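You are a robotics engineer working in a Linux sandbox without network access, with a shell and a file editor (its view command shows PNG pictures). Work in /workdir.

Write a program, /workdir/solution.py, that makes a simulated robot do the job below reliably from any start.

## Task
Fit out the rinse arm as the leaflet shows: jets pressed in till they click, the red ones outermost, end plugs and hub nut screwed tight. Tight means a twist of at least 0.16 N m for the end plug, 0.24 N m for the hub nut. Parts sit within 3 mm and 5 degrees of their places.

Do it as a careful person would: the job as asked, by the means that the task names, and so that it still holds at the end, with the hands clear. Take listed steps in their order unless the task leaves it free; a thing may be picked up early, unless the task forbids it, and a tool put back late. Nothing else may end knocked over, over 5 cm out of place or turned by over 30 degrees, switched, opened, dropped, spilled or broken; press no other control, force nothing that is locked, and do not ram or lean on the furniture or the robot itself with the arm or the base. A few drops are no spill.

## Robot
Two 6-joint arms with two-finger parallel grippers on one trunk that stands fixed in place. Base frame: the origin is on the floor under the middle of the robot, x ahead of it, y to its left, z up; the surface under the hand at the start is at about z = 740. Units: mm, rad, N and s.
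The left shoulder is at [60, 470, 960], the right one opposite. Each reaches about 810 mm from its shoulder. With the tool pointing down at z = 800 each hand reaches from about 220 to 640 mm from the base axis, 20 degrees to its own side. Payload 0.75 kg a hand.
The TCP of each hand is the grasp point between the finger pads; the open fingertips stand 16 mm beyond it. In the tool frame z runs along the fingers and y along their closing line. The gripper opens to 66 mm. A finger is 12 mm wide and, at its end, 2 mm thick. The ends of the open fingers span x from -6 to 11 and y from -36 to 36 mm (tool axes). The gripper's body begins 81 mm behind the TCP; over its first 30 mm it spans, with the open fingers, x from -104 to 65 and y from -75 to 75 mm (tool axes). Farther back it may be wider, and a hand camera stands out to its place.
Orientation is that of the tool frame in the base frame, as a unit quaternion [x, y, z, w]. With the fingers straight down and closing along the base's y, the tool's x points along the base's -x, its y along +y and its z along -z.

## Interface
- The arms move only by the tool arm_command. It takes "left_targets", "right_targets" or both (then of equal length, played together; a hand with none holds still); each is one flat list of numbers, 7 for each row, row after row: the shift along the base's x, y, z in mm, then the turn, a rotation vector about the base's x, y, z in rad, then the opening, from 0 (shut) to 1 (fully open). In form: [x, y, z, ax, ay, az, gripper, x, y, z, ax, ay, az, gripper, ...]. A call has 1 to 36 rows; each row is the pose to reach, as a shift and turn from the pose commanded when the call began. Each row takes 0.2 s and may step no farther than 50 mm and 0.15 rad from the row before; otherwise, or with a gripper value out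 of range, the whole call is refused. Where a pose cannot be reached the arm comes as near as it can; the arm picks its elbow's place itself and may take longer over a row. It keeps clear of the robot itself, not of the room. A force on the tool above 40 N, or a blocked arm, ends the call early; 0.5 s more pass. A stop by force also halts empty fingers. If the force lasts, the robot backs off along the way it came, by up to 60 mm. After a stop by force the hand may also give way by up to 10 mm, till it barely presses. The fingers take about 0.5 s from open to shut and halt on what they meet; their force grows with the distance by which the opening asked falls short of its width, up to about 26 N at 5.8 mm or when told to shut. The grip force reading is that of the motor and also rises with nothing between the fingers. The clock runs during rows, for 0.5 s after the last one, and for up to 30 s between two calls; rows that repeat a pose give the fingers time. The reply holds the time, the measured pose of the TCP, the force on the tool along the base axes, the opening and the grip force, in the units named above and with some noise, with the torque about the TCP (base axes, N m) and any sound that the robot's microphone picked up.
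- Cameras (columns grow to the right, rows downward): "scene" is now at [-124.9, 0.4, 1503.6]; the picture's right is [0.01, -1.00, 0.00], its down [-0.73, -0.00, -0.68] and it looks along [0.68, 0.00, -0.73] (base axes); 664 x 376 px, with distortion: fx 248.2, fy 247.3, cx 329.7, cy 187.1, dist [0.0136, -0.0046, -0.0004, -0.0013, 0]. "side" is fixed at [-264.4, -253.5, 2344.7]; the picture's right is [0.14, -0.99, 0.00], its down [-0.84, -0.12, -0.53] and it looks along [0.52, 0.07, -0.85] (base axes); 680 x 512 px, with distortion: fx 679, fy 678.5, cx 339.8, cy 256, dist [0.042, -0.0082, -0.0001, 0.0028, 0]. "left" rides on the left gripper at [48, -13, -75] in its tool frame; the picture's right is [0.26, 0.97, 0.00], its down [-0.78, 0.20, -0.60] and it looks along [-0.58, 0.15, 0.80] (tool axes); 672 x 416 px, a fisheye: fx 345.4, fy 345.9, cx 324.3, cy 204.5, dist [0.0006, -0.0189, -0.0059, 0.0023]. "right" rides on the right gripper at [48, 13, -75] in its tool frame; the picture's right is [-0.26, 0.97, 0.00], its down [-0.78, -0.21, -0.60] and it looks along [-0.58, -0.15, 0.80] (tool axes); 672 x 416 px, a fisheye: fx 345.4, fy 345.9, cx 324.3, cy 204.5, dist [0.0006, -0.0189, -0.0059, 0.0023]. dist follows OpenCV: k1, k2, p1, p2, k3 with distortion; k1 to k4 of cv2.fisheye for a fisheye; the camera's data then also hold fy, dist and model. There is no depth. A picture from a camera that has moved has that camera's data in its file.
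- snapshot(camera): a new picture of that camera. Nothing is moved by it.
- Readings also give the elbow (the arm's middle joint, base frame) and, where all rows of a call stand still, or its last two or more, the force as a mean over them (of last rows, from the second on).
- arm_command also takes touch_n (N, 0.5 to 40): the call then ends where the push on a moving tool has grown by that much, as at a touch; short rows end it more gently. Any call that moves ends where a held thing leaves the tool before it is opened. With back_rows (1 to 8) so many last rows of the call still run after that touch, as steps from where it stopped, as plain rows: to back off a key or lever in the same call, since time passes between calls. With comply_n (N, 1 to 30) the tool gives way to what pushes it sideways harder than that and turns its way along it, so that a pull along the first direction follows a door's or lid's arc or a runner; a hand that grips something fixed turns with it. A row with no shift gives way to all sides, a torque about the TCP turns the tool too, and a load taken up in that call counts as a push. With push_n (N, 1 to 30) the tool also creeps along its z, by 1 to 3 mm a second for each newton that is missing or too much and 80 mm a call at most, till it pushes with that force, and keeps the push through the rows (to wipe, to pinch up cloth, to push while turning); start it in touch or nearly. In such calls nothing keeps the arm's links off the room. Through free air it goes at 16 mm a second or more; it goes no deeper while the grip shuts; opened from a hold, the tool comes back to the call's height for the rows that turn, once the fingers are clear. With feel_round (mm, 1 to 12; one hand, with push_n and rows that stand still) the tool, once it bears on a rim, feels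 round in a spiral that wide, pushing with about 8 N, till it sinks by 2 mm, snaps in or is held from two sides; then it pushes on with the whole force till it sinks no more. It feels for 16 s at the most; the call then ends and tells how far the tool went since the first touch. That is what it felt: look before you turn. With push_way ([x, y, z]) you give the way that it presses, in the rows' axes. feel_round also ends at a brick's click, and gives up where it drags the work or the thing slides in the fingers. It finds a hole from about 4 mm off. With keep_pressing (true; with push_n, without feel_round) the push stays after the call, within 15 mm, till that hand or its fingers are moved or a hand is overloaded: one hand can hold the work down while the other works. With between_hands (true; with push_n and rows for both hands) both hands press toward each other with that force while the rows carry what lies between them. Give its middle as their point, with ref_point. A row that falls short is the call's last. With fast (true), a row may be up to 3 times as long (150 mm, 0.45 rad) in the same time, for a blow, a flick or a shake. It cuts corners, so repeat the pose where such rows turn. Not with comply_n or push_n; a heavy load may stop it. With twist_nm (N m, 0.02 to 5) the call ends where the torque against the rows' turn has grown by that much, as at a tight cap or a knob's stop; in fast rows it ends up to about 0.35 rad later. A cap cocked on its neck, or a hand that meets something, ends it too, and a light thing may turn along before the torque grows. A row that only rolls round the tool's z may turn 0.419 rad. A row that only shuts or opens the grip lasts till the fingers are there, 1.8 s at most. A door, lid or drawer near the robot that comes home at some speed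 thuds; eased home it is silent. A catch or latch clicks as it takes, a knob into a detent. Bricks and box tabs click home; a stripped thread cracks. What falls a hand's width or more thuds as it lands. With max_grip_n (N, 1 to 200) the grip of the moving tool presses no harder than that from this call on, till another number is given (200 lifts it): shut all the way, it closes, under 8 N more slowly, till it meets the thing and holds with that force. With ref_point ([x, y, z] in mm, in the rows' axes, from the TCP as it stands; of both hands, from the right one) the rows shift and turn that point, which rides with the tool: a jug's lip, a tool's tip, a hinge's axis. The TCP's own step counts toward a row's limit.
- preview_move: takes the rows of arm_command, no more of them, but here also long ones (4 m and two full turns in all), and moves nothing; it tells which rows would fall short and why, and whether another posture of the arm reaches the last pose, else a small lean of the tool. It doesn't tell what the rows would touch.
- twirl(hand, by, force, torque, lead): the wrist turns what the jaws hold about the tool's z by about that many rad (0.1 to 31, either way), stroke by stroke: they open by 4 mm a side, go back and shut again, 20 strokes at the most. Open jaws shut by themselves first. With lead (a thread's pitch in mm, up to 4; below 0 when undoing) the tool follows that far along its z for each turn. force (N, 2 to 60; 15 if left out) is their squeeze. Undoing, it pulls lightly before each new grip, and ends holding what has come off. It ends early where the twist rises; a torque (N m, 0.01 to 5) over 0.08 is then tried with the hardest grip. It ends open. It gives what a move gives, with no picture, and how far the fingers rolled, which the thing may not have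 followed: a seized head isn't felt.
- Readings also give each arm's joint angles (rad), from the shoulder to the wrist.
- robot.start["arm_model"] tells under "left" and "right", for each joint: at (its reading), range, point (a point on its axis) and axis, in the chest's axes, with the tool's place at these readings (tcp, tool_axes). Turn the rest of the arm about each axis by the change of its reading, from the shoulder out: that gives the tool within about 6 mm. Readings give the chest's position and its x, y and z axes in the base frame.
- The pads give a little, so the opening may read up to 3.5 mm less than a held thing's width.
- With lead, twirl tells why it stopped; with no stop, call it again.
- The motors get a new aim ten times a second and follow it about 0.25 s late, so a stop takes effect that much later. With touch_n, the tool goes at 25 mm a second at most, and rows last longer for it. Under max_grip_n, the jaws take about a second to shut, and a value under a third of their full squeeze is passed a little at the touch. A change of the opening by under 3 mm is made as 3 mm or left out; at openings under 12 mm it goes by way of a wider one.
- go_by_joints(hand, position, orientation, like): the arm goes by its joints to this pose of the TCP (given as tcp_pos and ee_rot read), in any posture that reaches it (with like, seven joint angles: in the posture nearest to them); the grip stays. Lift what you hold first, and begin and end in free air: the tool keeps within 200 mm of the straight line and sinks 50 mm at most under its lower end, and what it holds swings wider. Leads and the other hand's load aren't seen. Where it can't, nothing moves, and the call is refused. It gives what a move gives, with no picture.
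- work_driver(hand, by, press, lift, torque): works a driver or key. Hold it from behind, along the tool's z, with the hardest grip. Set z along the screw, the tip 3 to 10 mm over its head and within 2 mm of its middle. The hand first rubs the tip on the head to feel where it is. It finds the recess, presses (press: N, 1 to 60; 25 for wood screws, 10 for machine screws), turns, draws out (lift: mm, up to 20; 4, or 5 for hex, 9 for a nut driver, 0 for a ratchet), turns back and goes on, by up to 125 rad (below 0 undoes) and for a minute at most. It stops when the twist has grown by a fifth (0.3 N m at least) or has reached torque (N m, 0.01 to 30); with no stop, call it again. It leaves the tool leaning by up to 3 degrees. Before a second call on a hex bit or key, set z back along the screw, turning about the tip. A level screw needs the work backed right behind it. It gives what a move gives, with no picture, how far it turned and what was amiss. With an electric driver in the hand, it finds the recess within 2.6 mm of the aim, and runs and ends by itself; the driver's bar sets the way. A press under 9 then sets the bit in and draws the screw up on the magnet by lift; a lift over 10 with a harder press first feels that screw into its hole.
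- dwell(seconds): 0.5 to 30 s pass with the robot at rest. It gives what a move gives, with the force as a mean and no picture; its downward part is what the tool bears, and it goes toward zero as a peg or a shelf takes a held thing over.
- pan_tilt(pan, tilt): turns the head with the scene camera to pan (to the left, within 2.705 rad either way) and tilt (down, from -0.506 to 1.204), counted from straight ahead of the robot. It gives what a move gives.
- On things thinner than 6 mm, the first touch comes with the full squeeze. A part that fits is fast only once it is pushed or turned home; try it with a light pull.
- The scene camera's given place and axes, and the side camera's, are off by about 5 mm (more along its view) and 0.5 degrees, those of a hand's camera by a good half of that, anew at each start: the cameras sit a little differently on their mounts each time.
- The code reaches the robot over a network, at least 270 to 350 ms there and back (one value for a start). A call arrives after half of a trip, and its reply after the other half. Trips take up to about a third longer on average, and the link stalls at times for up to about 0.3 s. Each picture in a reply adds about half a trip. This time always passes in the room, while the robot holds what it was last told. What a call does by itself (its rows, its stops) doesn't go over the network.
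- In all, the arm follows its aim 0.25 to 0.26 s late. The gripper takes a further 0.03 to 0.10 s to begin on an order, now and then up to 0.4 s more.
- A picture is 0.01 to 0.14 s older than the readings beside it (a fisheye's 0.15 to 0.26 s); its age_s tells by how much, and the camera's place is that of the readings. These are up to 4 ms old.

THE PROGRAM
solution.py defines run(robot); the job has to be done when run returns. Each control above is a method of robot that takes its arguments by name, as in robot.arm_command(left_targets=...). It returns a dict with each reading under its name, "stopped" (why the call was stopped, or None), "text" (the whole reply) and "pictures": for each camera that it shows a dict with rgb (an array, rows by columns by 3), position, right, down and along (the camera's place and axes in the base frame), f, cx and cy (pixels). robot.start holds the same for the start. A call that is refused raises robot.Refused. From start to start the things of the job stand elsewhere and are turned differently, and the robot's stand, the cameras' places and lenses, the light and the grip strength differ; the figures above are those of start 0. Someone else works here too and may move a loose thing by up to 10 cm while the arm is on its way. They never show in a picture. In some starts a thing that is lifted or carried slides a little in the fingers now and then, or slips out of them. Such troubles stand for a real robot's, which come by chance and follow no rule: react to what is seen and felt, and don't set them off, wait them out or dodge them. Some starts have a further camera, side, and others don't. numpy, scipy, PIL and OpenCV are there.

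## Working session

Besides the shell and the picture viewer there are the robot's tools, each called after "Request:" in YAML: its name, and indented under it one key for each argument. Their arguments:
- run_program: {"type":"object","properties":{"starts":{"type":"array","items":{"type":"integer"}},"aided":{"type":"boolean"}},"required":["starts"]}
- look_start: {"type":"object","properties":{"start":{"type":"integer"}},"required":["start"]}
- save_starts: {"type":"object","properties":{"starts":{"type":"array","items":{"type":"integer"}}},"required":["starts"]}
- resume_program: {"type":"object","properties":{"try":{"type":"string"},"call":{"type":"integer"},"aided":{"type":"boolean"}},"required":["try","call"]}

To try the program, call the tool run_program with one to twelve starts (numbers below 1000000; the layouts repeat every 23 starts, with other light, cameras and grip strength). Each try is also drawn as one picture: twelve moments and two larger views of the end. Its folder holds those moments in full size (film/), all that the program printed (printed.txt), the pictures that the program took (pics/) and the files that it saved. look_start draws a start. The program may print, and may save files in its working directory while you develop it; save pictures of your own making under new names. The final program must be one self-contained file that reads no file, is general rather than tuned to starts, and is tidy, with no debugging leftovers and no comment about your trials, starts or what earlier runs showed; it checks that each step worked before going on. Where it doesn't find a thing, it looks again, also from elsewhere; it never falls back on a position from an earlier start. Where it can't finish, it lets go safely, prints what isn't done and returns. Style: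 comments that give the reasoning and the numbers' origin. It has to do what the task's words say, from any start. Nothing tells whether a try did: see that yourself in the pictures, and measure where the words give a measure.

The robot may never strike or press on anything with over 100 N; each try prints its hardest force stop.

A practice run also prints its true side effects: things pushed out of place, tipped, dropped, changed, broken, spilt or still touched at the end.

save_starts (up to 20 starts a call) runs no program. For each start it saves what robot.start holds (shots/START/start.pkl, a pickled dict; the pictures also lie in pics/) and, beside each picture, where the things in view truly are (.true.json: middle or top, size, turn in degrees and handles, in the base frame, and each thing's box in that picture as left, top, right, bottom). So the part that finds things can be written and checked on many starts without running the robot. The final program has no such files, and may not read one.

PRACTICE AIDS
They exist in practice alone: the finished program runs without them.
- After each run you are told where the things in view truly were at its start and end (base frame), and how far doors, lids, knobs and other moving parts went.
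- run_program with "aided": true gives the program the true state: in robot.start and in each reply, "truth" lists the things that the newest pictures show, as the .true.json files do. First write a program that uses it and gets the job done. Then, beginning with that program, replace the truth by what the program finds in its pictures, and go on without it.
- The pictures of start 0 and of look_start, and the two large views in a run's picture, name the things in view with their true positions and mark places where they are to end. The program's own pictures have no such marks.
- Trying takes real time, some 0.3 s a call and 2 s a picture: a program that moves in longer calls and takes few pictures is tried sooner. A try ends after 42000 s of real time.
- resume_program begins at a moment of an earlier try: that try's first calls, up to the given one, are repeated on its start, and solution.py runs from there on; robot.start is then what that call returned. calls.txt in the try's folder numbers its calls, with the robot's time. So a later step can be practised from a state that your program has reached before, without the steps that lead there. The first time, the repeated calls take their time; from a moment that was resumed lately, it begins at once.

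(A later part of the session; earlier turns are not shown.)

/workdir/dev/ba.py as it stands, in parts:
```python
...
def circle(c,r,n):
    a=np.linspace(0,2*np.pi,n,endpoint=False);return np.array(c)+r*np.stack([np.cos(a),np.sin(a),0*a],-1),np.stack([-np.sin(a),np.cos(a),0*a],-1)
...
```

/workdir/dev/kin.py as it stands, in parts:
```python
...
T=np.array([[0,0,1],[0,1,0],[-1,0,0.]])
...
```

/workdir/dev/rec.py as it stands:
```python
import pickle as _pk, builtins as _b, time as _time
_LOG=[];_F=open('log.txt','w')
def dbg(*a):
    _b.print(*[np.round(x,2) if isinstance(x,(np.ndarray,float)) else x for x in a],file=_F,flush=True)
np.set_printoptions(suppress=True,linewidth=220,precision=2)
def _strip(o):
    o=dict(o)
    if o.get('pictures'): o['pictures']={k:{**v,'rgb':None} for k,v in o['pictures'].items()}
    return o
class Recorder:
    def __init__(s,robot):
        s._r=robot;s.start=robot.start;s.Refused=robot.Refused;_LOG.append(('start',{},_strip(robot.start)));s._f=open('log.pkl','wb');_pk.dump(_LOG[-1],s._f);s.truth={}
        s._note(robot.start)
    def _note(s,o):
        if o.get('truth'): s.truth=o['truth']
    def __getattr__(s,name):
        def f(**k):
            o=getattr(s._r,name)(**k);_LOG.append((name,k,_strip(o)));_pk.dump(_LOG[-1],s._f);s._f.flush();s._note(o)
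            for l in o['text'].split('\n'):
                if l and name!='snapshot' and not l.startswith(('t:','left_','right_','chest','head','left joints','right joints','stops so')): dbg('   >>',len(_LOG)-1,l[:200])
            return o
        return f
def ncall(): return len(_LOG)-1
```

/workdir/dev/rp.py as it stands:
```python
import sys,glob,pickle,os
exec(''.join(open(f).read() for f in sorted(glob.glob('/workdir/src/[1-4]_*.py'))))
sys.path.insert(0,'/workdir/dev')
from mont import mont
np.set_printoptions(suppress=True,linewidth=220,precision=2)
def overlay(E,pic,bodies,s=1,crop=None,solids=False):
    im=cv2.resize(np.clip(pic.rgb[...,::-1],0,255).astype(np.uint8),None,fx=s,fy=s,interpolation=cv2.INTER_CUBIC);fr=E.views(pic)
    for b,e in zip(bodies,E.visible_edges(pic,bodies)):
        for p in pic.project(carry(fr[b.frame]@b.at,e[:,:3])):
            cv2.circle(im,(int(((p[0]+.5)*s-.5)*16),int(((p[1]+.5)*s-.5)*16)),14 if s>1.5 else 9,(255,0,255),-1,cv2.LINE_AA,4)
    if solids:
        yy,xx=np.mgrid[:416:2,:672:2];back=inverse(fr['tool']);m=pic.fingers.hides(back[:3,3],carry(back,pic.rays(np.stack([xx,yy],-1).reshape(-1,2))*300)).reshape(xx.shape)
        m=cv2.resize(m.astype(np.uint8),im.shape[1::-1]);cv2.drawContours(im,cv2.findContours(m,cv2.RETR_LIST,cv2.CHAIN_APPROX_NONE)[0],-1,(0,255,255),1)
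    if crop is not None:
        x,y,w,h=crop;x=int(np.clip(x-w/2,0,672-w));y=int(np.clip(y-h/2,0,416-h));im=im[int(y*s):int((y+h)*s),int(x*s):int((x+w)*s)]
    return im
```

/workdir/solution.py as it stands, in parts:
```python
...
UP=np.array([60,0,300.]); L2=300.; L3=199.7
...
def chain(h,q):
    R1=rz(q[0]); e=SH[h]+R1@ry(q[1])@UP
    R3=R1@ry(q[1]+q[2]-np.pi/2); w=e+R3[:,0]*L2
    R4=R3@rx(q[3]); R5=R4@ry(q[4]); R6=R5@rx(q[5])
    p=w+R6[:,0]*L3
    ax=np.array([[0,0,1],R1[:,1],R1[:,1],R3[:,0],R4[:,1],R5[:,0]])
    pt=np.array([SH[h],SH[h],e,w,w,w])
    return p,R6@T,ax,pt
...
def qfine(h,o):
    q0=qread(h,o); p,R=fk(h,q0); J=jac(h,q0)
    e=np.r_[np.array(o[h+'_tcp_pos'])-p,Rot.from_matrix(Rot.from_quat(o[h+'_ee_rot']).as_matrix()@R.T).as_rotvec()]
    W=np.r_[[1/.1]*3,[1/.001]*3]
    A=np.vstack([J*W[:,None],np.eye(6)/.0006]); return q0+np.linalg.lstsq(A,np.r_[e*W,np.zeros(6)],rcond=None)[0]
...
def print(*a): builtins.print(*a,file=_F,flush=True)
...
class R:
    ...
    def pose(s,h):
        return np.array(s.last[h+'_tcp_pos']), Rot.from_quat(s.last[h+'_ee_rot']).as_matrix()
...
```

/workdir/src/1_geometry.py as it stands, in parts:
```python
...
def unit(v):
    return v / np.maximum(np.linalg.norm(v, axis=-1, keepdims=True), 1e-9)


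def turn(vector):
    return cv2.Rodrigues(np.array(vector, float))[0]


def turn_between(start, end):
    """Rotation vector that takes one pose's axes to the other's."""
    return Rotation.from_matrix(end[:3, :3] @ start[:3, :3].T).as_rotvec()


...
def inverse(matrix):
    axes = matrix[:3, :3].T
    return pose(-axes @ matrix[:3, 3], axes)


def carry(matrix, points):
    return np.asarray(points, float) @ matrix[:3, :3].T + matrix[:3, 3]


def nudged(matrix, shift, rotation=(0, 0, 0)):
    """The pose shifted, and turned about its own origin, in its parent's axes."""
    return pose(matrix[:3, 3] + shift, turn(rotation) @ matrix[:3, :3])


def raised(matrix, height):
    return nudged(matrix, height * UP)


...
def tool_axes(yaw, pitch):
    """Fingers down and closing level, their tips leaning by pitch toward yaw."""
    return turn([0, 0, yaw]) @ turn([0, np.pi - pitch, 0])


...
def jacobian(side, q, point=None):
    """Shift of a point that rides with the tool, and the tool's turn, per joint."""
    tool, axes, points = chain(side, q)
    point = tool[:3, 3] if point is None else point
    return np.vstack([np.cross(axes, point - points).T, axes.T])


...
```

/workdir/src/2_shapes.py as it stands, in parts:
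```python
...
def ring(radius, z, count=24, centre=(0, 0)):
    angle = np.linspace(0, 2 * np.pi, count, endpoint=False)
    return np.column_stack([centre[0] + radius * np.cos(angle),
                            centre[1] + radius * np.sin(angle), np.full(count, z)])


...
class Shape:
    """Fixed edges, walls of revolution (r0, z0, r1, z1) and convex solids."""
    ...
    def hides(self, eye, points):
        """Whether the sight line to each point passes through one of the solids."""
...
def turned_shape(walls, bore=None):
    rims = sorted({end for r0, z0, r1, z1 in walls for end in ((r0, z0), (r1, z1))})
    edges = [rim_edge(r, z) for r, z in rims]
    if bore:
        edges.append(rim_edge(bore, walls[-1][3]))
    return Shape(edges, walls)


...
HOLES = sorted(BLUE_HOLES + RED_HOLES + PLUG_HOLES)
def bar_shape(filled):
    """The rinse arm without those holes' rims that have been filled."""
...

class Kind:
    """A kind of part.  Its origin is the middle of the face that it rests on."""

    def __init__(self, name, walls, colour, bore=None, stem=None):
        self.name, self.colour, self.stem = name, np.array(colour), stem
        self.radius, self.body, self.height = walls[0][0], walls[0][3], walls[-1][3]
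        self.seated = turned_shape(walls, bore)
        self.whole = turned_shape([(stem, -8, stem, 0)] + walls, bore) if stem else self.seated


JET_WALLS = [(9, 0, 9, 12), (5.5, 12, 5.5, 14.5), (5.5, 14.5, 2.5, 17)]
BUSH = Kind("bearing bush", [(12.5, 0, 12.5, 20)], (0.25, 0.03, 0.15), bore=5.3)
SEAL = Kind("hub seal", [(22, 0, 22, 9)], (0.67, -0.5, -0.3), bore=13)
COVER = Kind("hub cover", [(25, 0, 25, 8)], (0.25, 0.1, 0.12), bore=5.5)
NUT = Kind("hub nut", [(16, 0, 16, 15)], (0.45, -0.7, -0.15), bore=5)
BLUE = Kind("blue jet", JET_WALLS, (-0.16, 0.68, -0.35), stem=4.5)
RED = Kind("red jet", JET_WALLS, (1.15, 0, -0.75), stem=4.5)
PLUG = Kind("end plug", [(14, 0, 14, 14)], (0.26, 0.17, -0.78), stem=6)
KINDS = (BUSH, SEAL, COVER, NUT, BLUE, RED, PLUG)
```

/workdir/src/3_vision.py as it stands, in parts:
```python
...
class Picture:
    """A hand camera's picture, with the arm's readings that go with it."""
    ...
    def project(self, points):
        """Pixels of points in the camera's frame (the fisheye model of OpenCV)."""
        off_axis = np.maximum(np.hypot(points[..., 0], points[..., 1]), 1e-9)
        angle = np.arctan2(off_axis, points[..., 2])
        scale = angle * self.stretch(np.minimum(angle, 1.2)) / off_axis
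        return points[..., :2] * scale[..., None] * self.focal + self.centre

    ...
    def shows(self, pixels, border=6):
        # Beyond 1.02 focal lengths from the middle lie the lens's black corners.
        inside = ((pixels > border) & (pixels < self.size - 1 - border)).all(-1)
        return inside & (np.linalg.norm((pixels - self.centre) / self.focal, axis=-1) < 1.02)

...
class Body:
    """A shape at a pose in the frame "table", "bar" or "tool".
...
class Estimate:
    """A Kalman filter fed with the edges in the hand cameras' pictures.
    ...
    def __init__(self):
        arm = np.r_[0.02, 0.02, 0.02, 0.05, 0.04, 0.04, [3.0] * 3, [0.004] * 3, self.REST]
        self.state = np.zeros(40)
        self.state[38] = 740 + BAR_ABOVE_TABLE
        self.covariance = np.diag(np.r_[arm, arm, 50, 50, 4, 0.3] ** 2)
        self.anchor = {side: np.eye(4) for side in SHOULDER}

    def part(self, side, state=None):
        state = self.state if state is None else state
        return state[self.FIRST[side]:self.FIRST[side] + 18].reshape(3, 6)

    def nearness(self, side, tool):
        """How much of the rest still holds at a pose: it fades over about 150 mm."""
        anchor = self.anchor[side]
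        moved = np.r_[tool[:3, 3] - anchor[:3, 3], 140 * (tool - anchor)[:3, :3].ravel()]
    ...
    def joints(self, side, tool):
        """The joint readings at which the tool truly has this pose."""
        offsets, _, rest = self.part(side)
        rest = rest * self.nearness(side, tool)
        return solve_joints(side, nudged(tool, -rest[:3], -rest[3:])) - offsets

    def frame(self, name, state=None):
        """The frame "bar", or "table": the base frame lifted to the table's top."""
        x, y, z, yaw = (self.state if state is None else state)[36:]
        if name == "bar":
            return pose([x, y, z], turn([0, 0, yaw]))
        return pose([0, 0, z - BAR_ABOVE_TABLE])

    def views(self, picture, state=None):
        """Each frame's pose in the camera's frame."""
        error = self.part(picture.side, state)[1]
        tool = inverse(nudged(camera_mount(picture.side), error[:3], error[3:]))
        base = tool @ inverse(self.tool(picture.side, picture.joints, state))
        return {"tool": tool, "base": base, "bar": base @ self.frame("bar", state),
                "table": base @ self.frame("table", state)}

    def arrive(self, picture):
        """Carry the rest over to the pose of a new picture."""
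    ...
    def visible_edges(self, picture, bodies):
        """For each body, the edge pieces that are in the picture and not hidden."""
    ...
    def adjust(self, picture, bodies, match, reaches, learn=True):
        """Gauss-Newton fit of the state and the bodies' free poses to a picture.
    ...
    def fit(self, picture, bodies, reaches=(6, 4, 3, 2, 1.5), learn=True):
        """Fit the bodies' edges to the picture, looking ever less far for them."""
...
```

View /tmp/m.png

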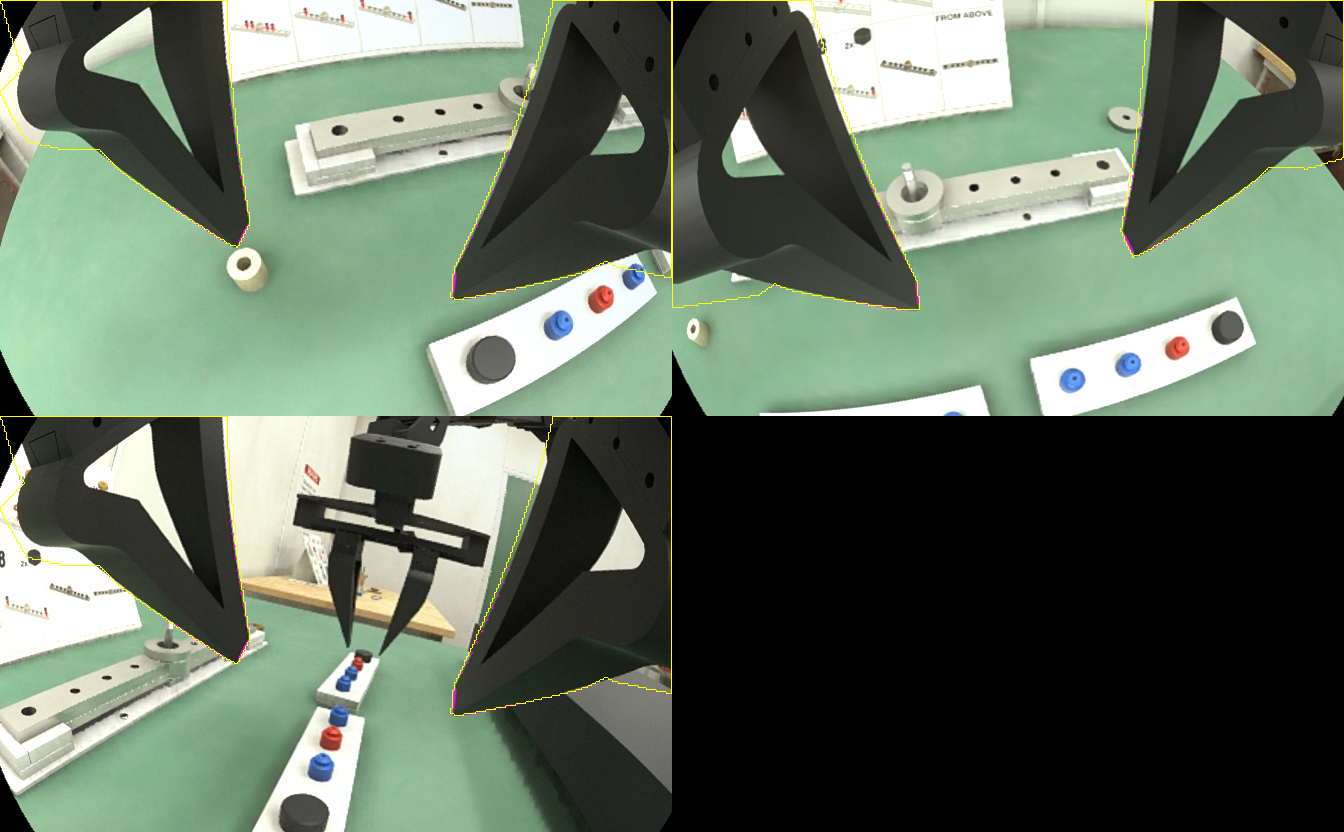

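```bash
cd /workdir/src
cat >> 3_vision.py <<'E'
def on_plane(picture, view, pixels, height):
    """Where the sight lines of pixels meet a level plane of the viewed frame."""
    back = inverse(view)
    rays = picture.rays(pixels) @ back[:3, :3].T
    return back[:3, 3] + rays * (back[2, 3] - height) / np.maximum(-rays[..., 2:], 1e-3)


def blobs(mask):
    """Centre, area and the pixels of a band around it, for each patch of a mask."""
    _, labels, stats, centres = cv2.connectedComponentsWithStats(mask.astype(np.uint8))
    for label in 1 + np.flatnonzero(stats[1:, 4] >= 8):
        x, y, width, height, area = stats[label]
        x0, y0 = max(x - 8, 0), max(y - 8, 0)
        away = ndimage.distance_transform_edt(labels[y0:y + height + 8, x0:x + width + 8] != label)
        rows, columns = np.nonzero((away > 3) & (away <= 6))
        yield centres[label], area, (rows + y0, columns + x0)


def match_holes(estimate, picture, least):
    """Pair dark spots with the bar's holes; this needs no good calibration.

    Any two spots may be any two holes.  That fixes a line and a scale on the table,
    and the pairing wins that puts the most spots on holes.
    """
    grey = picture.rgb.mean(2)
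    around = cv2.morphologyEx(grey, cv2.MORPH_CLOSE, np.ones((45, 45), np.uint8))
    pixels = [centre for centre, area, band in blobs(grey < 0.55 * around)
              if area < 1500 and np.ptp(np.log(picture.rgb[band].mean(0) + 1)) < 0.3]
    if len(pixels) < least:
        return None
    pixels = np.array(pixels)
    spots = on_plane(picture, estimate.views(picture)["base"], pixels, estimate.state[38])
    holes, best, best_score = np.array(HOLES, float), None, 0
    for a, b in zip(*np.nonzero(spots[:, None, 1] < spots[None, :, 1] - 30)):
        for i, j in zip(*np.triu_indices(len(holes), 1)):
            along = (spots[b] - spots[a]) / (holes[j] - holes[i])
            if abs(np.linalg.norm(along) - 1) > 0.15:
                continue
            centre = spots[a] - holes[i] * along
            apart = np.linalg.norm(centre + holes[:, None, None] * along - spots, axis=2)
            hits = np.flatnonzero(apart.min(1) < 6)
            score = (1 - (apart.min(1)[hits] / 9) ** 2).sum()
            if len(hits) >= least and score > best_score:
                best_score = score
                best = (holes[hits], pixels[apart.argmin(1)[hits]], centre,
                        np.arctan2(-along[0], along[1]))
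    return best


def fit_holes(estimate, picture, holes, pixels):
    points = np.repeat(holes[:, None] * (0, 1, 0), 2, axis=0)
    matches = [(points, np.repeat(pixels, 2, axis=0), np.tile(np.eye(2), (len(holes), 1)),
                np.full(len(points), 1 / 2.0 ** 2))]
    estimate.adjust(picture, [Body(Shape(), "bar")], lambda reach: matches, (200, 60, 15))


def colours(picture):
    """Log of red over green, blue over green and green, each relative to the table's.

    Taking the green table top as the reference removes the light's colour and level.
    """
    logs = np.log(cv2.GaussianBlur(picture.rgb, (0, 0), 0.8) + 4)
    values = np.dstack([logs[..., 0] - logs[..., 1], logs[..., 2] - logs[..., 1], logs[..., 1]])
    green = (values[..., 0] < -0.1) & (values[..., 1] < -0.1) & (picture.rgb[..., 1] > 60)
    return values - (np.median(values[green], 0) if green.any() else 0)


def is_table(values):
    return (np.abs(values[..., :2]).max(-1) < 0.11) & (values[..., 2] > -0.75)


def is_kind(values, kind):
    return (((values - kind.colour) / kind.spread) ** 2).sum(-1) < 1


def spot_parts(estimate, picture, kinds):
    """Kinds and rough places (table frame) of the patches that look like whole parts."""
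    values, frames = colours(picture), estimate.views(picture)
    table, hand = is_table(values), inverse(frames["tool"])
    for kind in kinds:
        mask = ndimage.binary_fill_holes(ndimage.binary_opening(is_kind(values, kind)))
        rest = RACK_TOP if kind.stem else 0
        for centre, area, band in blobs(mask):
            place = on_plane(picture, frames["table"], centre, rest + kind.height / 2)
            place[2] = rest
            corners = np.vstack(kind.seated.corners) + place
            outline = picture.project(carry(frames["table"], corners)).astype(np.float32)
            expected = cv2.contourArea(cv2.convexHull(outline))
            behind_finger = picture.fingers.hides(hand[:3, 3], carry(hand @ frames["table"], [place]))
            ground = table[band] | (kind.stem is not None) & (values[band][:, 2] > 0)
            if (0.55 < area / max(expected, 1) < 1.5 and expected > 40 and ground.mean() > 0.6
                    and picture.shows(outline, 0).all() and not behind_finger[0]):
                yield kind, place


E
python - <<'E'
s=open('2_shapes.py').read()
a=s.index('class Kind:')
s=s[:a]+'''class Kind:
    """A kind of part.  Its origin is the middle of the face that it rests on.

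    colour and spread are the middle and the half axes of its range in colours().
    """

    def __init__(self, name, walls, colour, spread, bore=None, stem=None):
        self.name, self.colour, self.spread, self.stem = name, colour, spread, stem
        self.radius, self.body, self.height = walls[0][0], walls[0][3], walls[-1][3]
        self.seated = turned_shape(walls, bore)
        self.whole = turned_shape([(stem, -8, stem, 0)] + walls, bore) if stem else self.seated


RACK_TOP = 16.0
JET_WALLS = [(9, 0, 9, 12), (5.5, 12, 5.5, 14.5), (5.5, 14.5, 2.5, 17)]
BUSH = Kind("bearing bush", [(12.5, 0, 12.5, 20)], (0.27, 0.03, 0.1), (0.16, 0.3, 0.9), bore=5.3)
SEAL = Kind("hub seal", [(22, 0, 22, 9)], (0.85, -0.6, -0.4), (0.4, 0.7, 1.2), bore=13)
COVER = Kind("hub cover", [(25, 0, 25, 8)], (0.26, 0.1, 0), (0.15, 0.2, 0.9), bore=5.5)
NUT = Kind("hub nut", [(16, 0, 16, 15)], (0.42, -0.8, -0.3), (0.24, 0.65, 1.2), bore=5)
BLUE = Kind("blue jet", JET_WALLS, (-0.2, 0.85, -0.4), (0.6, 0.45, 1.2), stem=4.5)
RED = Kind("red jet", JET_WALLS, (1.3, 0.05, -0.8), (0.7, 0.4, 1.4), stem=4.5)
PLUG = Kind("end plug", [(14, 0, 14, 14)], (0.25, 0.17, -1.1), (0.22, 0.25, 0.85), stem=6)
KINDS = (BUSH, SEAL, COVER, NUT, BLUE, RED, PLUG)


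'''
open('2_shapes.py','w').write(s)
E
cat > 4_arm.py <<'E'
# ----------------------------------------------------------------------------
# Moving a soft arm
# ----------------------------------------------------------------------------

FULL_OPENING = 66.0
# Torque for each radian that a joint's command lies beyond the joint, in N m.
STIFFNESS = np.array([140.0, 140, 166, 15, 48, 5])


def sag_and_friction(side, q):
    """Where a joint rests, relative to its command, and the half width of its dead band.

    Both grow with the weight on the joint; the factors were fitted to joint readings.
    """
    tool, axes, points = chain(side, q)
    masses = [((points[1] + points[2]) / 2, 0.8, 1), ((points[2] + points[3]) / 2, 0.9, 2),
              (points[3] + 80 * tool[:3, 2], 0.9, 5)]
    load = sum(9.81e-3 * mass * (np.arange(6) <= last) * (axes * np.cross(UP, at - points)).sum(1)
               for at, mass, last in masses)
    sag = np.array([0, 2.55 * load[1], 1.55 * load[2], 0, 2 + 6 * load[4], 0])
    return sag / 1000, np.array([2.2, 3 + 1.42 * abs(load[1]), 6, 3, 4, 2]) / 1000


def between(start, end, pace):
    """Poses along a straight move that starts and ends gently, at most pace mm apart."""
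    shift, rotation = end[:3, 3] - start[:3, 3], turn_between(start, end)
    count = 1 + int(1.5 * max(np.linalg.norm(shift), 300 * np.linalg.norm(rotation)) / pace + 0.9)
    shares = np.arange(1, count + 1) / count
    return [nudged(start, s * shift, s * rotation) for s in shares ** 2 * (3 - 2 * shares)]


class Arm:
    """One arm, moved to true poses: its errors, sag and friction are allowed for."""

    def __init__(self, robot, estimate, side):
        self.robot, self.estimate, self.side = robot, estimate, side
        self.read(robot.start)
        self.command = self.reported
        self.opening = self.gap
        self.drag = np.zeros(6)
        self.trim = np.zeros(6)

    def read(self, reply):
        def reading(name):
            return np.array(reply[f"{self.side}_{name}"], float)

        self.reply = reply
        self.reported = pose(reading("tcp_pos"), Rotation.from_quat(reading("ee_rot")).as_matrix())
        self.gap, self.force = float(reading("finger_gap")), reading("force")
        self.torque = reading("ft_torque")
        # The joint readings come in steps of 0.1 degrees; the TCP's are finer.
        q = np.delete(reading("joint angles"), 2) * JOINT_SIGNS[self.side]
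        rough = chain(self.side, q)[0]
        miss = np.r_[self.reported[:3, 3] - rough[:3, 3], turn_between(rough, self.reported)]
        noise = np.array([0.1] * 3 + [0.001] * 3)
        system = np.vstack([jacobian(self.side, q) / noise[:, None], np.eye(6) / 0.0006])
        self.joints = q + np.linalg.lstsq(system, np.r_[miss / noise, np.zeros(6)], rcond=None)[0]

    @property
    def tool(self):
        return self.estimate.tool(self.side, self.joints)

    def picture(self):
        data = self.robot.snapshot(camera=self.side)["pictures"][self.side]
        picture = Picture(data, self.side, self.joints, self.gap)
        self.estimate.arrive(picture)
        return picture

    def jump(self, tool):
        """Go through free air by the joints, which also makes the commanded pose known."""
        self.command = chain(self.side, self.estimate.joints(self.side, tool))[0]
        self.read(self.robot.go_by_joints(
            hand=self.side, position=self.command[:3, 3].tolist(),
            orientation=Rotation.from_matrix(self.command[:3, :3]).as_quat().tolist()))

    def play(self, commands, **options):
        """Send commanded poses as rows.  Gives the reason if the robot stopped early."""
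        for first in range(0, len(commands), 36):
            rows = [np.r_[command[:3, 3] - self.command[:3, 3], turn_between(self.command, command),
                          np.clip(self.opening / FULL_OPENING, 0, 1)]
                    for command in commands[first:first + 36]]
            self.read(self.robot.arm_command(
                **{f"{self.side}_targets": np.concatenate(rows).tolist()}, **options))
            self.command = commands[first + len(rows) - 1]
            if "commanded pose is now the measured" in self.reply["text"]:
                self.command, self.drag = self.reported, np.zeros(6)
            if self.reply["stopped"]:
                return self.reply["stopped"]
        return None

    def joint_command(self, q, before):
        """The command that brings the joints from before to q."""
        self.drag = np.clip(self.drag + (q - before) / 0.0003, -1, 1)
        self.trim *= np.exp(-np.abs(q - before).max() / 0.3)
        sag, friction = sag_and_friction(self.side, q)
        return q - sag + friction * self.drag + self.trim

    def follow(self, tools, hold=2, **options):
        commands, before, travel = [], self.joints, np.zeros(6)
        for tool in tools:
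            q = self.estimate.joints(self.side, tool)
            commands.append(chain(self.side, self.joint_command(q, before))[0])
            before, travel = q, travel + np.abs(q - before)
        stopped = self.play(commands + commands[-1:] * hold, **options)
        self.short = before - self.joints
        return stopped

    def move(self, *goals, pace=32, **options):
        starts = [self.tool, *goals]
        return self.follow([t for a, b in zip(starts, goals) for t in between(a, b, pace)], **options)

    def settle(self, goal, tolerance=0.35, tries=4, pace=10):
        """Move to a pose in free air, then correct what the joints fell short by."""
        for _ in range(tries):
            self.move(goal, pace=pace)
            self.trim += 0.7 * np.clip(self.short, -0.004, 0.004)
            miss = self.tool[:3, 3] - goal[:3, 3]
            if np.linalg.norm(miss * (1, 1, 0.5)) < tolerance:
                break
        return miss

    def grip(self, opening, force=200, rows=3):
        self.opening = opening
        self.play([self.command] * rows, max_grip_n=force)


E
cat > ../dev/build.sh <<'E'
#!/bin/bash
# usage: build.sh exp.py   (dev build with recorder)
cd /workdir; cat src/[1-4]_*.py dev/rec.py "$@" > solution.py; python -m py_compile solution.py
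E
chmod +x ../dev/build.sh
cd ../dev; cat > t2.py <<'E'
from rp import *
from cam import qfine
import time
for st in range(23):
    d=pickle.load(open(f'../shots/{st}/start.pkl','rb'));E=Estimate();o=[];known=False
    import json;T=json.load(open(f'../shots/{st}/pics/000_right.true.json'))['things']+json.load(open(f'../shots/{st}/pics/000_left.true.json'))['things']
    for h in('right','left'):
        pic=Picture(d['pictures'][h],h,qfine(h,d),d[h+'_finger_gap']);E.arrive(pic)
        f=Body(pic.fingers,'tool');E.fit(pic,[f],(20,14,8,4,2));t=time.time()
        m=match_holes(E,pic,4);t=time.time()-t
        if m is None: o.append(f'{h} f{f.support:.2f} none {t:.1f}s');continue
        if not known: E.state[[36,37,39]]=*m[2][:2],m[3];known=True
        fit_holes(E,pic,*m[:2]);b=Body(bar_shape(()),'bar');E.fit(pic,[b],(4,3,2,1.5))
        o.append(f'{h} f{f.support:.2f} n{len(m[0])} s{b.support:.2f} {t:.1f}s {E.state[36:].round(0)}')
        for k,p in spot_parts(E,pic,KINDS):
            c=[t for t in T if t['name'].split()[-1]==k.name.split()[-1] and t['name'][0]==k.name[0]]
            e=min([np.hypot(*(p[:2]-t['centre'][:2])) for t in c]+[999]);o.append(f'{k.name.split()[0 if "jet" in k.name else 1]}:{e:.0f}' if e<60 else f'!{k.name}{p[:2].round()}')
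    print(st,*o)
E
python t2.py
```

```text
0 right f1.00 n5 s0.23 0.2s [ 351. -221.  778.    0.] !bearing bush[435.  91.] !bearing bush[ 605. -400.] !hub cover[ 610. -403.] !hub nut[ 538. -417.] blue:43 blue:41 blue:39 blue:39 red:42 red:39 plug:45 plug:38 !end plug[818. -90.] left f1.00 n5 s0.15 0.3s [ 370. -237.  777.    0.] bush:7 seal:16 !hub nut[676. 155.] blue:20 blue:15 blue:28 blue:24 !blue jet[992.  53.] red:17 !red jet[989. -57.] plug:12 !end plug[ 991. -170.] !end plug[993. -90.]
1 right f1.00 n4 s0.23 0.1s [ 371. -231.  776.    1.] cover:17 blue:34 blue:45 blue:22 blue:19 red:39 red:15 plug:52 plug:11 !end plug[ 843. -138.] left f0.96 none 0.1s
2 right f0.94 n8 s0.95 0.2s [ 586. -150.  774.    0.] !bearing bush[ 667. -413.] !hub cover[ 425. -255.] cover:10 blue:3 blue:4 !blue jet[ 967. -112.] red:3 !red jet[ 982. -214.] !end plug[ 999. -317.] left f1.00 n5 s0.16 0.3s [ 563. -114.  774.    0.] !bearing bush[620. 324.] !hub seal[743. 270.] !blue jet[ 578. -221.] !blue jet[ 575. -177.] !blue jet[528. 141.] !red jet[ 582. -264.] !red jet[546.  97.] !end plug[507. 194.]
3 right f1.00 n5 s0.94 0.2s [ 587. -148.  774.    0.] bush:2 cover:8 blue:1 blue:0 red:3 red:1 !red jet[1018.   47.] plug:1 plug:4 !end plug[1003.  -60.] left f1.00 n4 s0.07 0.1s [ 560. -113.  775.    0.] !bearing bush[631.  79.] !hub seal[732. 150.] !blue jet[563. -84.] !blue jet[548.  26.] !red jet[556. -28.] !end plug[541.  89.]
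4 right f1.00 n5 s0.93 0.4s [ 589. -160.  774.   -0.] blue:11 blue:8 blue:7 !blue jet[935.  42.] red:10 plug:12 !end plug[ 945. -183.] left f1.00 none 0.2s
5 right f1.00 n4 s0.93 0.2s [ 576. -146.  773.    0.] bush:12 cover:4 nut:4 blue:10 blue:9 blue:8 blue:9 red:10 red:7 plug:11 plug:6 !end plug[995. -54.] left f0.99 n6 s1.00 0.4s [ 579. -149.  773.    0.] bush:12 seal:14 blue:11 blue:5 blue:8 !blue jet[987.  59.] red:9 plug:12 !end plug[1049. -164.]
6 right f0.98 n6 s0.95 0.4s [ 578. -143.  774.    0.] cover:7 nut:1 blue:11 blue:14 blue:9 blue:8 !blue jet[1000.   -9.] red:12 red:6 !red jet[1004. -111.] plug:15 plug:4 !end plug[1010. -214.] left f0.99 n5 s0.20 0.2s [539. -85. 774.   0.] bush:49 seal:38 !blue jet[499. -27.] !blue jet[ 549. -189.] !blue jet[ 543. -140.] blue:55 !red jet[ 555. -238.] !red jet[499.  19.] !end plug[ 564. -301.] plug:49
7 right f1.00 n5 s0.10 0.4s [ 751. -357.  773.   -0.] !bearing bush[511. 103.] !hub cover[ 779. -529.] !hub nut[ 496. -510.] blue:37 blue:44 blue:34 blue:38 red:40 red:42 plug:51 plug:48 !end plug[950. -73.] left f0.99 n4 s0.22 0.1s [ 768. -290.  774.   -0.] !bearing bush[414.  18.] !hub seal[563. -30.] !hub cover[332. -85.] !hub nut[566. -30.] !blue jet[ 278. -267.] !blue jet[ 788. -239.] !red jet[ 777. -357.]
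8 right f0.98 n7 s0.96 0.4s [ 579. -138.  774.    0.] cover:21 blue:10 blue:15 blue:9 blue:8 !blue jet[866. -30.] red:12 red:9 !red jet[ 894. -128.] !end plug[ 925. -227.] left f1.00 n4 s0.06 0.2s [ 571. -134.  772.    0.] !hub cover[846. 270.] !blue jet[512. -89.] !blue jet[573.   4.] !red jet[542. -43.] !end plug[613.  63.]
9 right f0.97 n6 s0.94 0.2s [ 580. -139.  774.    0.] bush:17 cover:21 nut:18 blue:6 blue:3 blue:7 !blue jet[971. -31.] red:2 red:9 !red jet[ 980. -134.] plug:2 !end plug[ 993. -237.] left f0.94 none 0.1s
10 right f1.00 n6 s0.96 0.6s [ 581. -141.  773.    0.] cover:18 blue:4 blue:2 blue:10 !blue jet[995.  19.] red:1 !red jet[967. -84.] plug:3 !end plug[ 942. -186.] left f1.00 n4 s0.10 0.2s [556. -98. 771.   0.] !hub cover[781. 203.] !blue jet[ 562. -150.] !blue jet[ 574. -201.] !blue jet[727.  36.] !red jet[ 585. -251.] !end plug[711. 106.]
11 right f1.00 n4 s0.95 0.2s [ 577. -149.  773.   -0.] cover:7 nut:7 blue:8 blue:7 blue:10 blue:10 red:8 red:10 plug:7 !end plug[1003.  -41.] left f0.99 n4 s0.27 0.1s [ 585. -148.  774.   -0.] !bearing bush[308. -34.] !blue jet[ 194. -438.] !blue jet[ 210. -389.] !blue jet[238. -11.] !red jet[ 179. -489.] !red jet[223. -51.] !red jet[ 595. -180.] !end plug[256.  37.]
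12 right f0.97 n5 s0.21 0.1s [ 353. -189.  774.   -0.] !bearing bush[454.  99.] !bearing bush[ 654. -481.] !hub cover[363.  13.] blue:47 blue:41 blue:32 blue:29 red:44 red:30 plug:51 plug:30 !end plug[867. -44.] left f1.00 n5 s0.16 0.2s [ 365. -179.  773.   -0.] !bearing bush[493.  40.] !hub seal[588.  42.] !blue jet[ 346. -204.] !blue jet[ 360. -390.] !blue jet[ 387. -344.] !blue jet[941. -55.] !red jet[ 332. -436.] !red jet[ 356. -154.] !red jet[ 962. -165.] !end plug[377. -49.] !end plug[ 987. -284.]
13 right f0.99 n5 s0.14 0.4s [ 380. -241.  779.    0.] !bearing bush[436.  50.] cover:49 nut:38 blue:29 blue:24 blue:23 blue:25 red:26 red:28 !end plug[ 890. -123.] left f1.00 n5 s0.19 0.3s [ 376. -228.  780.    0.] bush:54 !hub seal[515.  63.] blue:39 blue:46 blue:49 !blue jet[1054.  -83.] red:42
14 right f1.00 n5 s0.47 0.2s [ 568. -331.  774.   -0.] !bearing bush[ 634. -465.] blue:16 blue:16 red:18 !red jet[888. -10.] plug:18 plug:21 !end plug[ 916. -117.] left f1.00 n4 s0.21 0.2s [ 589. -303.  773.    0.] !bearing bush[377. -43.] !blue jet[ 112. -259.] !blue jet[ 189. -163.] !blue jet[ 173. -539.] !blue jet[ 206. -469.] !blue jet[ 594. -252.] !red jet[ 153. -209.] !red jet[ 605. -363.] !end plug[ 231. -112.]
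15 right f1.00 n5 s0.96 0.2s [ 578. -162.  773.   -0.] cover:18 nut:17 blue:9 blue:11 blue:15 !blue jet[1043.   -6.] red:11 !red jet[1040. -116.] plug:6 !end plug[1042. -225.] left f0.94 n4 s0.15 0.1s [531. -50. 774.   0.] !bearing bush[637. 143.] !hub seal[715. 127.] !hub nut[716. 127.] blue:34 !red jet[505.  -1.] !end plug[469.  95.] !end plug[1319. -266.]
16 right f1.00 n4 s0.92 0.5s [ 582. -147.  774.    0.] bush:7 seal:8 cover:5 nut:3 blue:4 blue:1 blue:2 !blue jet[953.   1.] red:4 red:1 !red jet[ 943. -103.] plug:2 !end plug[ 936. -206.] !end plug[1465. -261.] left f1.00 n4 s0.19 0.2s [ 581. -154.  774.   -0.] !bearing bush[582. 135.] !hub seal[686. 229.] !blue jet[493. -33.] !blue jet[ 586. -257.] !blue jet[ 559. -116.] !blue jet[ 592. -207.] !red jet[ 581. -305.] !red jet[525. -74.] !end plug[455.  16.]
17 right f0.99 n7 s0.97 0.7s [ 586. -158.  774.    0.] bush:8 cover:11 blue:10 blue:10 blue:9 blue:9 !blue jet[933.  54.] red:10 red:9 !red jet[908. -45.] plug:10 plug:9 !end plug[ 885. -144.] left f1.00 n4 s0.10 0.3s [ 603. -229.  773.   -0.] !bearing bush[462.  85.] seal:53 !end plug[477. -59.]
18 right f1.00 n7 s0.96 0.2s [ 578. -152.  774.    0.] bush:7 !bearing bush[ 708. -460.] blue:6 blue:5 blue:7 blue:6 !blue jet[880. -26.] red:6 !red jet[ 903. -129.] plug:6 !end plug[ 929. -233.] left f1.00 n4 s0.51 0.1s [539. -95. 775.   0.] !bearing bush[600. 236.] !hub seal[688. 215.]
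19 right f1.00 n5 s0.96 0.2s [ 580. -140.  774.    0.] !bearing bush[ 641. -434.] blue:12 blue:10 blue:8 blue:9 red:11 red:7 !red jet[971. -36.] plug:12 plug:6 !end plug[1000. -144.] left f0.97 n4 s0.22 0.1s [ 557. -113.  778.    0.] bush:15 seal:46 !hub nut[638. 177.] !blue jet[ 564. -222.] blue:34 !blue jet[ 568. -175.] !blue jet[936.  44.] !red jet[ 559. -270.] plug:40
20 right f1.00 n6 s0.95 0.5s [ 582. -149.  774.    0.] bush:9 cover:4 nut:7 blue:3 blue:3 blue:5 blue:3 red:3 red:4 !red jet[941.  43.] plug:3 !end plug[959. -59.] left f1.00 n4 s0.13 0.2s [ 568. -135.  772.    0.] !hub cover[785. 261.] !blue jet[ 578. -234.] !blue jet[ 572. -179.] !red jet[ 585. -290.] !end plug[ 595. -360.]
21 right f0.98 n6 s0.96 0.3s [ 582. -140.  774.    0.] cover:21 blue:1 blue:3 red:5 !red jet[873.  15.] plug:9 !end plug[875. -87.] left f1.00 n4 s0.19 0.2s [543. -94. 774.   0.] !bearing bush[636. 299.] !hub seal[817. 337.] !hub cover[642. 303.] !hub nut[823. 340.] !blue jet[ 558. -203.] !blue jet[ 552. -160.] !blue jet[588.  94.] !red jet[ 564. -246.] !end plug[586. 152.] !end plug[1273.   51.] !end plug[1201.  340.]
22 right f1.00 n6 s0.94 0.4s [ 591. -161.  774.    0.] bush:9 blue:13 blue:14 blue:14 blue:12 !blue jet[1026. -103.] red:13 red:14 !red jet[1005. -209.] plug:11 plug:14 !end plug[ 986. -316.] left f0.99 n4 s0.20 0.2s [ 583. -157.  771.   -0.] !hub cover[603.  47.]
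```

```bash
cd /workdir/src
python - <<'E'
s=open('3_vision.py').read()
a=s.index('def match_holes');b=s.index('def colours')
s=s[:a]+'''def hole_pairings(estimate, picture):
    """Ways to pair dark spots with the bar's holes, best first; no calibration is needed.

    Any two spots may be any two holes.  That fixes a line and a scale on the table,
    and a pairing is the better the more spots it puts on holes.
    """
    level = picture.rgb.max(2)
    around = cv2.morphologyEx(level, cv2.MORPH_CLOSE, np.ones((45, 45), np.uint8))
    view, pixels, spots = estimate.views(picture)["base"], [], []
    for centre, area, band in blobs(level < 0.55 * around):
        spot = on_plane(picture, view, centre, estimate.state[38])
        rim = picture.project(carry(view, spot + ring(5, 0))).astype(np.float32)
        on_grey = np.ptp(np.log(picture.rgb[band].mean(0) + 1)) < 0.3
        if on_grey and 0.25 < area / max(cv2.contourArea(rim), 1) < 2.6:
            pixels.append(centre)
            spots.append(spot)
    pixels, spots = np.reshape(pixels, (-1, 2)), np.reshape(spots, (-1, 3))
    holes, pairings = np.array(HOLES, float), {}
    for a, b in zip(*np.nonzero(spots[:, None, 1] < spots[None, :, 1] - 25)):
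        for i, j in zip(*np.triu_indices(len(holes), 1)):
            along = (spots[b] - spots[a]) / (holes[j] - holes[i])
            if abs(np.linalg.norm(along) - 1) < 0.2:
                centre = spots[a] - holes[i] * along
                apart = np.linalg.norm(centre + holes[:, None, None] * along - spots, axis=2)
                hits = np.flatnonzero(apart.min(1) < 6)
                if len(hits) >= 3:
                    pairings[(*hits, *apart.argmin(1)[hits])] = (
                        (1 - (apart.min(1)[hits] / 9) ** 2).sum(), holes[hits],
                        pixels[apart.argmin(1)[hits]], centre, np.arctan2(-along[0], along[1]))
    return [pairing[1:] for pairing in sorted(pairings.values(), key=lambda p: -p[0])]


def lock_on_bar(estimate, picture, bodies):
    """Fit the rinse arm (bodies[0]) from its holes on.  The edges tell if that was it."""
    before = estimate.save()
    for holes, pixels, centre, yaw in hole_pairings(estimate, picture)[:8]:
        if not estimate.bar_known:
            estimate.state[[36, 37, 39]] = centre[0], centre[1], yaw
        elif np.linalg.norm(centre[:2] - estimate.state[36:38]) > 70:
            continue
        points = np.repeat(holes[:, None] * (0, 1, 0), 2, axis=0)
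        matches = [(points, np.repeat(pixels, 2, axis=0), np.tile(np.eye(2), (len(holes), 1)),
                    np.full(len(points), 1 / 2.0 ** 2))]
        estimate.adjust(picture, [Body(Shape(), "bar")], lambda _: matches, (200, 60, 15))
        estimate.fit(picture, bodies, (4, 3, 2, 1.5))
        if bodies[0].support > 0.7 and bodies[0].seen > 200:
            estimate.bar_known = True
            return True
        estimate.restore(before)
    return False


'''+s[b:]
s=s.replace('''        self.anchor = {side: np.eye(4) for side in SHOULDER}
''','''        self.anchor = {side: np.eye(4) for side in SHOULDER}
        self.bar_known = False

    def save(self):
        return self.state.copy(), self.covariance.copy()

    def restore(self, saved):
        self.state, self.covariance = (array.copy() for array in saved)
''')
open('3_vision.py','w').write(s)
E
cd ../dev; cat > xlib.py <<'E'
D=np.radians
def radial(side,p): return np.arctan2(p[1]-SHOULDER[side][1],p[0]-SHOULDER[side][0])
def aim(target,yaw,pitch,back):
    R=tool_axes(yaw,pitch);return pose(np.array(target)-back*R[:,2],R)
class X:
    def __init__(s,robot,resume=False):
        s.r=Recorder(robot);s.E=Estimate();s.A={h:Arm(s.r,s.E,h) for h in SHOULDER};s.filled=set();s.fitted=[];s.n=0
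    def bar(s,y=0,z=0): return carry(s.E.frame('bar'),[0,y,z])
    def park(s,h): s.A[h].jump(pose([330,430 if h=='left' else -430,950],tool_axes(0,0)))
    def show(s,pic,bodies,name):
        im=cv2.resize(np.clip(pic.rgb[...,::-1],0,255).astype(np.uint8),None,fx=2,fy=2,interpolation=cv2.INTER_CUBIC);fr=s.E.views(pic)
        for b,e in zip(bodies,s.E.visible_edges(pic,bodies)):
            for p in pic.project(carry(fr[b.frame]@b.at,e[:,:3])): cv2.circle(im,(int((p[0]*2+.5)*16),int((p[1]*2+.5)*16)),12,(255,0,255),-1,cv2.LINE_AA,4)
        cv2.imwrite(f'o{ncall():03d}_{name}.jpg',im)
        _pk.dump((s.E.state,s.E.covariance,s.E.anchor,pic.side,pic.joints,[(b.frame,b.at) for b in bodies]),open(f's{ncall():03d}.pkl','wb'))
    def calib(s,h):
        a=s.A[h];E=s.E
        views=[lambda:pose([420,-200,980],tool_axes(D(10),D(30))),lambda:aim(s.bar(-60),D(70),D(25),100),lambda:aim(s.bar(40),D(20),D(40),110),lambda:aim(s.bar(-120),D(-30),D(15),100)] if h=='right' else \
              [lambda:pose([430,40,980],tool_axes(D(-25),D(35))),lambda:aim(s.bar(135),D(-5),D(40),110),lambda:aim(s.bar(150),D(-70),D(45),100)]
        for v in views:
            a.move(v());pic=a.picture();f=Body(pic.fingers,'tool');E.fit(pic,[f],(20,14,8,4,2));b=Body(bar_shape(()),'bar');ok=lock_on_bar(E,pic,[b])
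            dbg('calib',h,ok,f.support,b.support,b.seen,'off',E.part(h)[0]*100,'rest',E.part(h)[2]*[1,1,1,100,100,100],'bar',E.state[36:]);s.show(pic,[b,f],'cal')
    def true(s,name,near):
        c=[t for t in s.r.truth if name in t['name']]
        if not c: return None
        t=min(c,key=lambda t:np.hypot(t['centre'][0]-near[0],t['centre'][1]-near[1]));return t
    def pick(s,h,kind,place,yaw,pitch,tip=None,force=200):
        a=s.A[h];E=s.E;R=tool_axes(yaw,pitch);tip=1.5+3.5*np.sin(pitch) if tip is None else tip
        b=Body(kind.seated,'table',pose(place),(4,4,.3,0,0,0))
        def grasp(): return pose(carry(E.frame('table'),b.at[:3,3])+tip*UP-R@[5,0,16],R)
        a.opening=min(66,2*kind.radius+18)
        a.move(raised(a.tool,max(0,860-a.tool[2,3])),raised(grasp(),80))
        for back in(60,28):
            g=grasp();a.move(nudged(g,-R[:,2]*back*.5+UP*back*.6),pace=20);pic=a.picture();E.fit(pic,[b],(12,8,5,3,2,1.5));dbg('look',kind.name,b.at[:3,3],b.support,b.seen,b.doubt[:3],'rest',E.part(h)[2]*[1,1,1,100,100,100]);s.show(pic,[b],'pick')
        g=grasp();m=a.settle(raised(g,6),.6);m2=a.settle(g,.6,2);dbg('at grasp',m,m2,a.force)
        pic=a.picture();E.fit(pic,[b],(6,4,3,2,1.5));dbg('look',kind.name,b.at[:3,3],b.support,b.seen,b.doubt[:3]);s.show(pic,[b],'pick')
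        at=inverse(a.tool)@E.frame('table')@b.at;dbg('in tool',at[:3,3]);at[1,3]=0
        a.grip(0,force);dbg('grip',a.gap,a.reply[h+'_finger_force'],a.force,a.tool[:3,3]-g[:3,3])
        s.held=Body(kind.whole,'tool',at,(2,1,2,.03,.08,.03));s.kind=kind
        a.move(raised(g,12),pace=6);dbg('lift',a.gap,a.force,a.short*1000);a.move(raised(g,60),pace=20);s.inhand(h)
    def inhand(s,h,bar=False):
        a=s.A[h];pic=a.picture();B=[s.held]+([Body(bar_shape(s.filled),'bar')] if bar else [])+(s.fitted if bar else [])
        s.E.fit(pic,B,(10,6,4,3,2,1.5));w=a.tool@s.held.at;t=s.true(s.kind.name.split()[-1],w[:3,3]);c=carry(w,[0,0,(s.kind.height-(8 if s.kind.stem else 0))/2])
        dbg(ncall(),'held',s.held.at[:3,3],'axis',np.degrees(w[:2,2]),'sup',[round(b.support,2) for b in B],[round(b.seen) for b in B],'doubt',s.held.doubt*[1,1,1,57,57,57],'gap',a.gap,'c',c,'true',t and (t['centre'],t['tilt']),'rest',s.E.part(h)[2]*[1,1,1,100,100,100]);s.show(pic,B,'held')
    def over(s,target,yaw,pitch):
        R=tool_axes(yaw,pitch);ax=R@s.held.at[:3,2];v=np.cross(ax,UP);R=turn(unit(v)*np.arcsin(np.linalg.norm(v)))@R
        return pose(target-R@s.held.at[:3,3],R)
    def press(s,h,goal,point,F0,F1,rows=4,hold=2,tq0=0,tq1=0):
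        a=s.A[h];q=s.E.joints(h,goal);J=jacobian(h,q,point);C=[]
        for f,t in zip(np.linspace(F0,F1,rows+1)[1:],np.linspace(tq0,tq1,rows+1)[1:]):
            dq=J.T@np.r_[0,0,-f/1000,0,0,t]/STIFFNESS;sag,fr=sag_and_friction(h,q);C.append(chain(h,q-sag+fr*np.clip(dq/.002,-1,1)+dq)[0])
        st=a.play(C+C[-1:]*hold);dbg(ncall(),'press',F1,st,'d',a.tool[:3,3]-goal[:3,3],np.degrees(turn_between(goal,a.tool)),'F',a.force,a.torque,'gap',a.gap);return st
E
cat > e1.py <<'E'
def run(robot):
    s=X(robot);s.park('left');s.A['right'].jump(pose([420,-200,980],tool_axes(D(10),D(30))));s.calib('right');a=s.A['right']
    for kind,place,y in((BLUE,[398,-239,16],-95),(BLUE,[396,-284,16],95)):
        pitch=D(20 if y<0 else 32);s.pick('right',kind,place,radial('right',place),pitch)
        yaw=radial('right',s.bar(y))
        a.move(raised(a.tool,30),s.over(s.bar(y,60),yaw,pitch),s.over(s.bar(y,22),yaw,pitch));s.inhand('right',True)
        dbg('settle',a.settle(s.over(s.bar(y,11),yaw,pitch)));s.inhand('right',True)
        dbg('settle',a.settle(s.over(s.bar(y,9.5),yaw,pitch)),a.force)
        for z in(7,5,3,1):
            g=s.over(s.bar(y,z),yaw,pitch);a.move(g,pace=1.5);dbg(ncall(),z,a.tool[:3,3]-g[:3,3],a.force,a.torque)
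        s.inhand('right',True);g=s.over(s.bar(y,0),yaw,pitch)
        for f in range(4,33,4):
            if s.press('right',g,s.bar(y,0),f-4,f) or 'click' in a.reply['text']: break
        s.inhand('right',True);s.press('right',g,s.bar(y,0),f,0);a.grip(34);a.move(raised(g,40),pace=10);pic=a.picture();dbg(s.true('jet',s.bar(y)))
        s.filled.add(y);s.fitted.append(Body(kind.seated,'bar',pose([0,y,0])))
E
./build.sh dev/xlib.py dev/e1.py
```

```text
(no output)
```

Request:
run_program:
  starts: [0]
  aided: true

```text
start 0: the program crashed; ended at 82 s after 42 calls; force stops 1, the hardest at 42 N; side effects: ra jet is still touched; picture: runs/008_start0/film.png
truly, at the start (base frame, mm): bearing bush middle [490.0, 129.0, 750.0], turned -87.0 degrees; hub seal middle [687.0, 166.0, 744.0], turned -125.0 degrees; hub cover middle [687.0, -425.0, 744.0], turned -95.0 degrees; red drive jet middle [386.0, -105.0, 760.0], turned -88.0 degrees; blue fan jet middle [384.0, -60.0, 760.0], turned -88.0 degrees; blue fan jet middle [388.0, -150.0, 760.0], turned -88.0 degrees; blue fan jet middle [396.0, -284.0, 760.0], turned -93.0 degrees; blue fan jet middle [398.0, -239.0, 760.0], turned -93.0 degrees; red drive jet middle [394.0, -329.0, 760.0], turned -93.0 degrees; end plug middle [382.0, -5.0, 759.0], turned -88.0 degrees; end plug middle [391.0, -384.0, 759.0], turned -93.0 degrees; hub nut middle [599.0, -435.0, 747.0], turned -127.0 degrees; left jet rack middle [385.0, -75.0, 748.0], turned -88.0 degrees; right jet rack middle [395.0, -314.0, 748.0], turned -93.0 degrees; rinse arm middle [585.0, -150.0, 785.0], turned -90.0 degrees
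truly, at the end (base frame, mm): bearing bush middle [490.0, 129.0, 750.0], turned -87.0 degrees; hub seal middle [687.0, 166.0, 744.0], turned -125.0 degrees; hub cover middle [687.0, -425.0, 744.0], turned -95.0 degrees; red drive jet middle [386.0, -105.0, 760.0], turned -88.0 degrees; blue fan jet middle [384.0, -60.0, 760.0], turned -88.0 degrees; blue fan jet middle [388.0, -150.0, 760.0], turned -88.0 degrees; blue fan jet middle [395.0, -286.0, 760.0], turned -108.0 degrees; blue fan jet middle [587.0, -246.0, 786.0], turned -108.0 degrees; red drive jet middle [393.0, -331.0, 760.0], turned -99.0 degrees; end plug middle [382.0, -5.0, 759.0], turned -88.0 degrees; end plug middle [389.0, -386.0, 759.0], turned -94.0 degrees; hub nut middle [599.0, -435.0, 747.0], turned -127.0 degrees; rinse arm middle [585.0, -150.0, 785.0], turned -90.0 degrees; right jet rack middle [394.0, -315.0, 748.0], turned -94.0 degrees; left jet rack middle [385.0, -75.0, 748.0], turned -88.0 degrees; leaflet middle [846.0, -74.0, 873.0], turned -92.0 degrees
Traceback (most recent call last):
  File "solution.py", line 843, in run
    s.inhand('right',True);s.press('right',g,s.bar(y,0),f,0);a.grip(34);a.move(raised(g,40),pace=10);pic=a.picture();dbg(s.true('jet',s.bar(y)))
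                           ~~~~~~~^^^^^^^^^^^^^^^^^^^^^^^^^^
  File "solution.py", line 829, in press
    st=a.play(C+C[-1:]*hold);dbg(ncall(),'press',F1,st,'d',a.tool[:3,3]-goal[:3,3],np.degrees(turn_between(goal,a.tool)),'F',a.force,a.torque,'gap',a.gap);return st
  File "solution.py", line 710, in play
    self.read(self.robot.arm_command(
              ~~~~~~~~~~~~~~~~~~~~~~^
  File "solution.py", line 772, in f
    o=getattr(s._r,name)(**k);_LOG.append((name,k,_strip(o)));_pk.dump(_LOG[-1],s._f);s._f.flush();s._note(o)
Refused: row 1 steps farther than a row can; nothing moved
```

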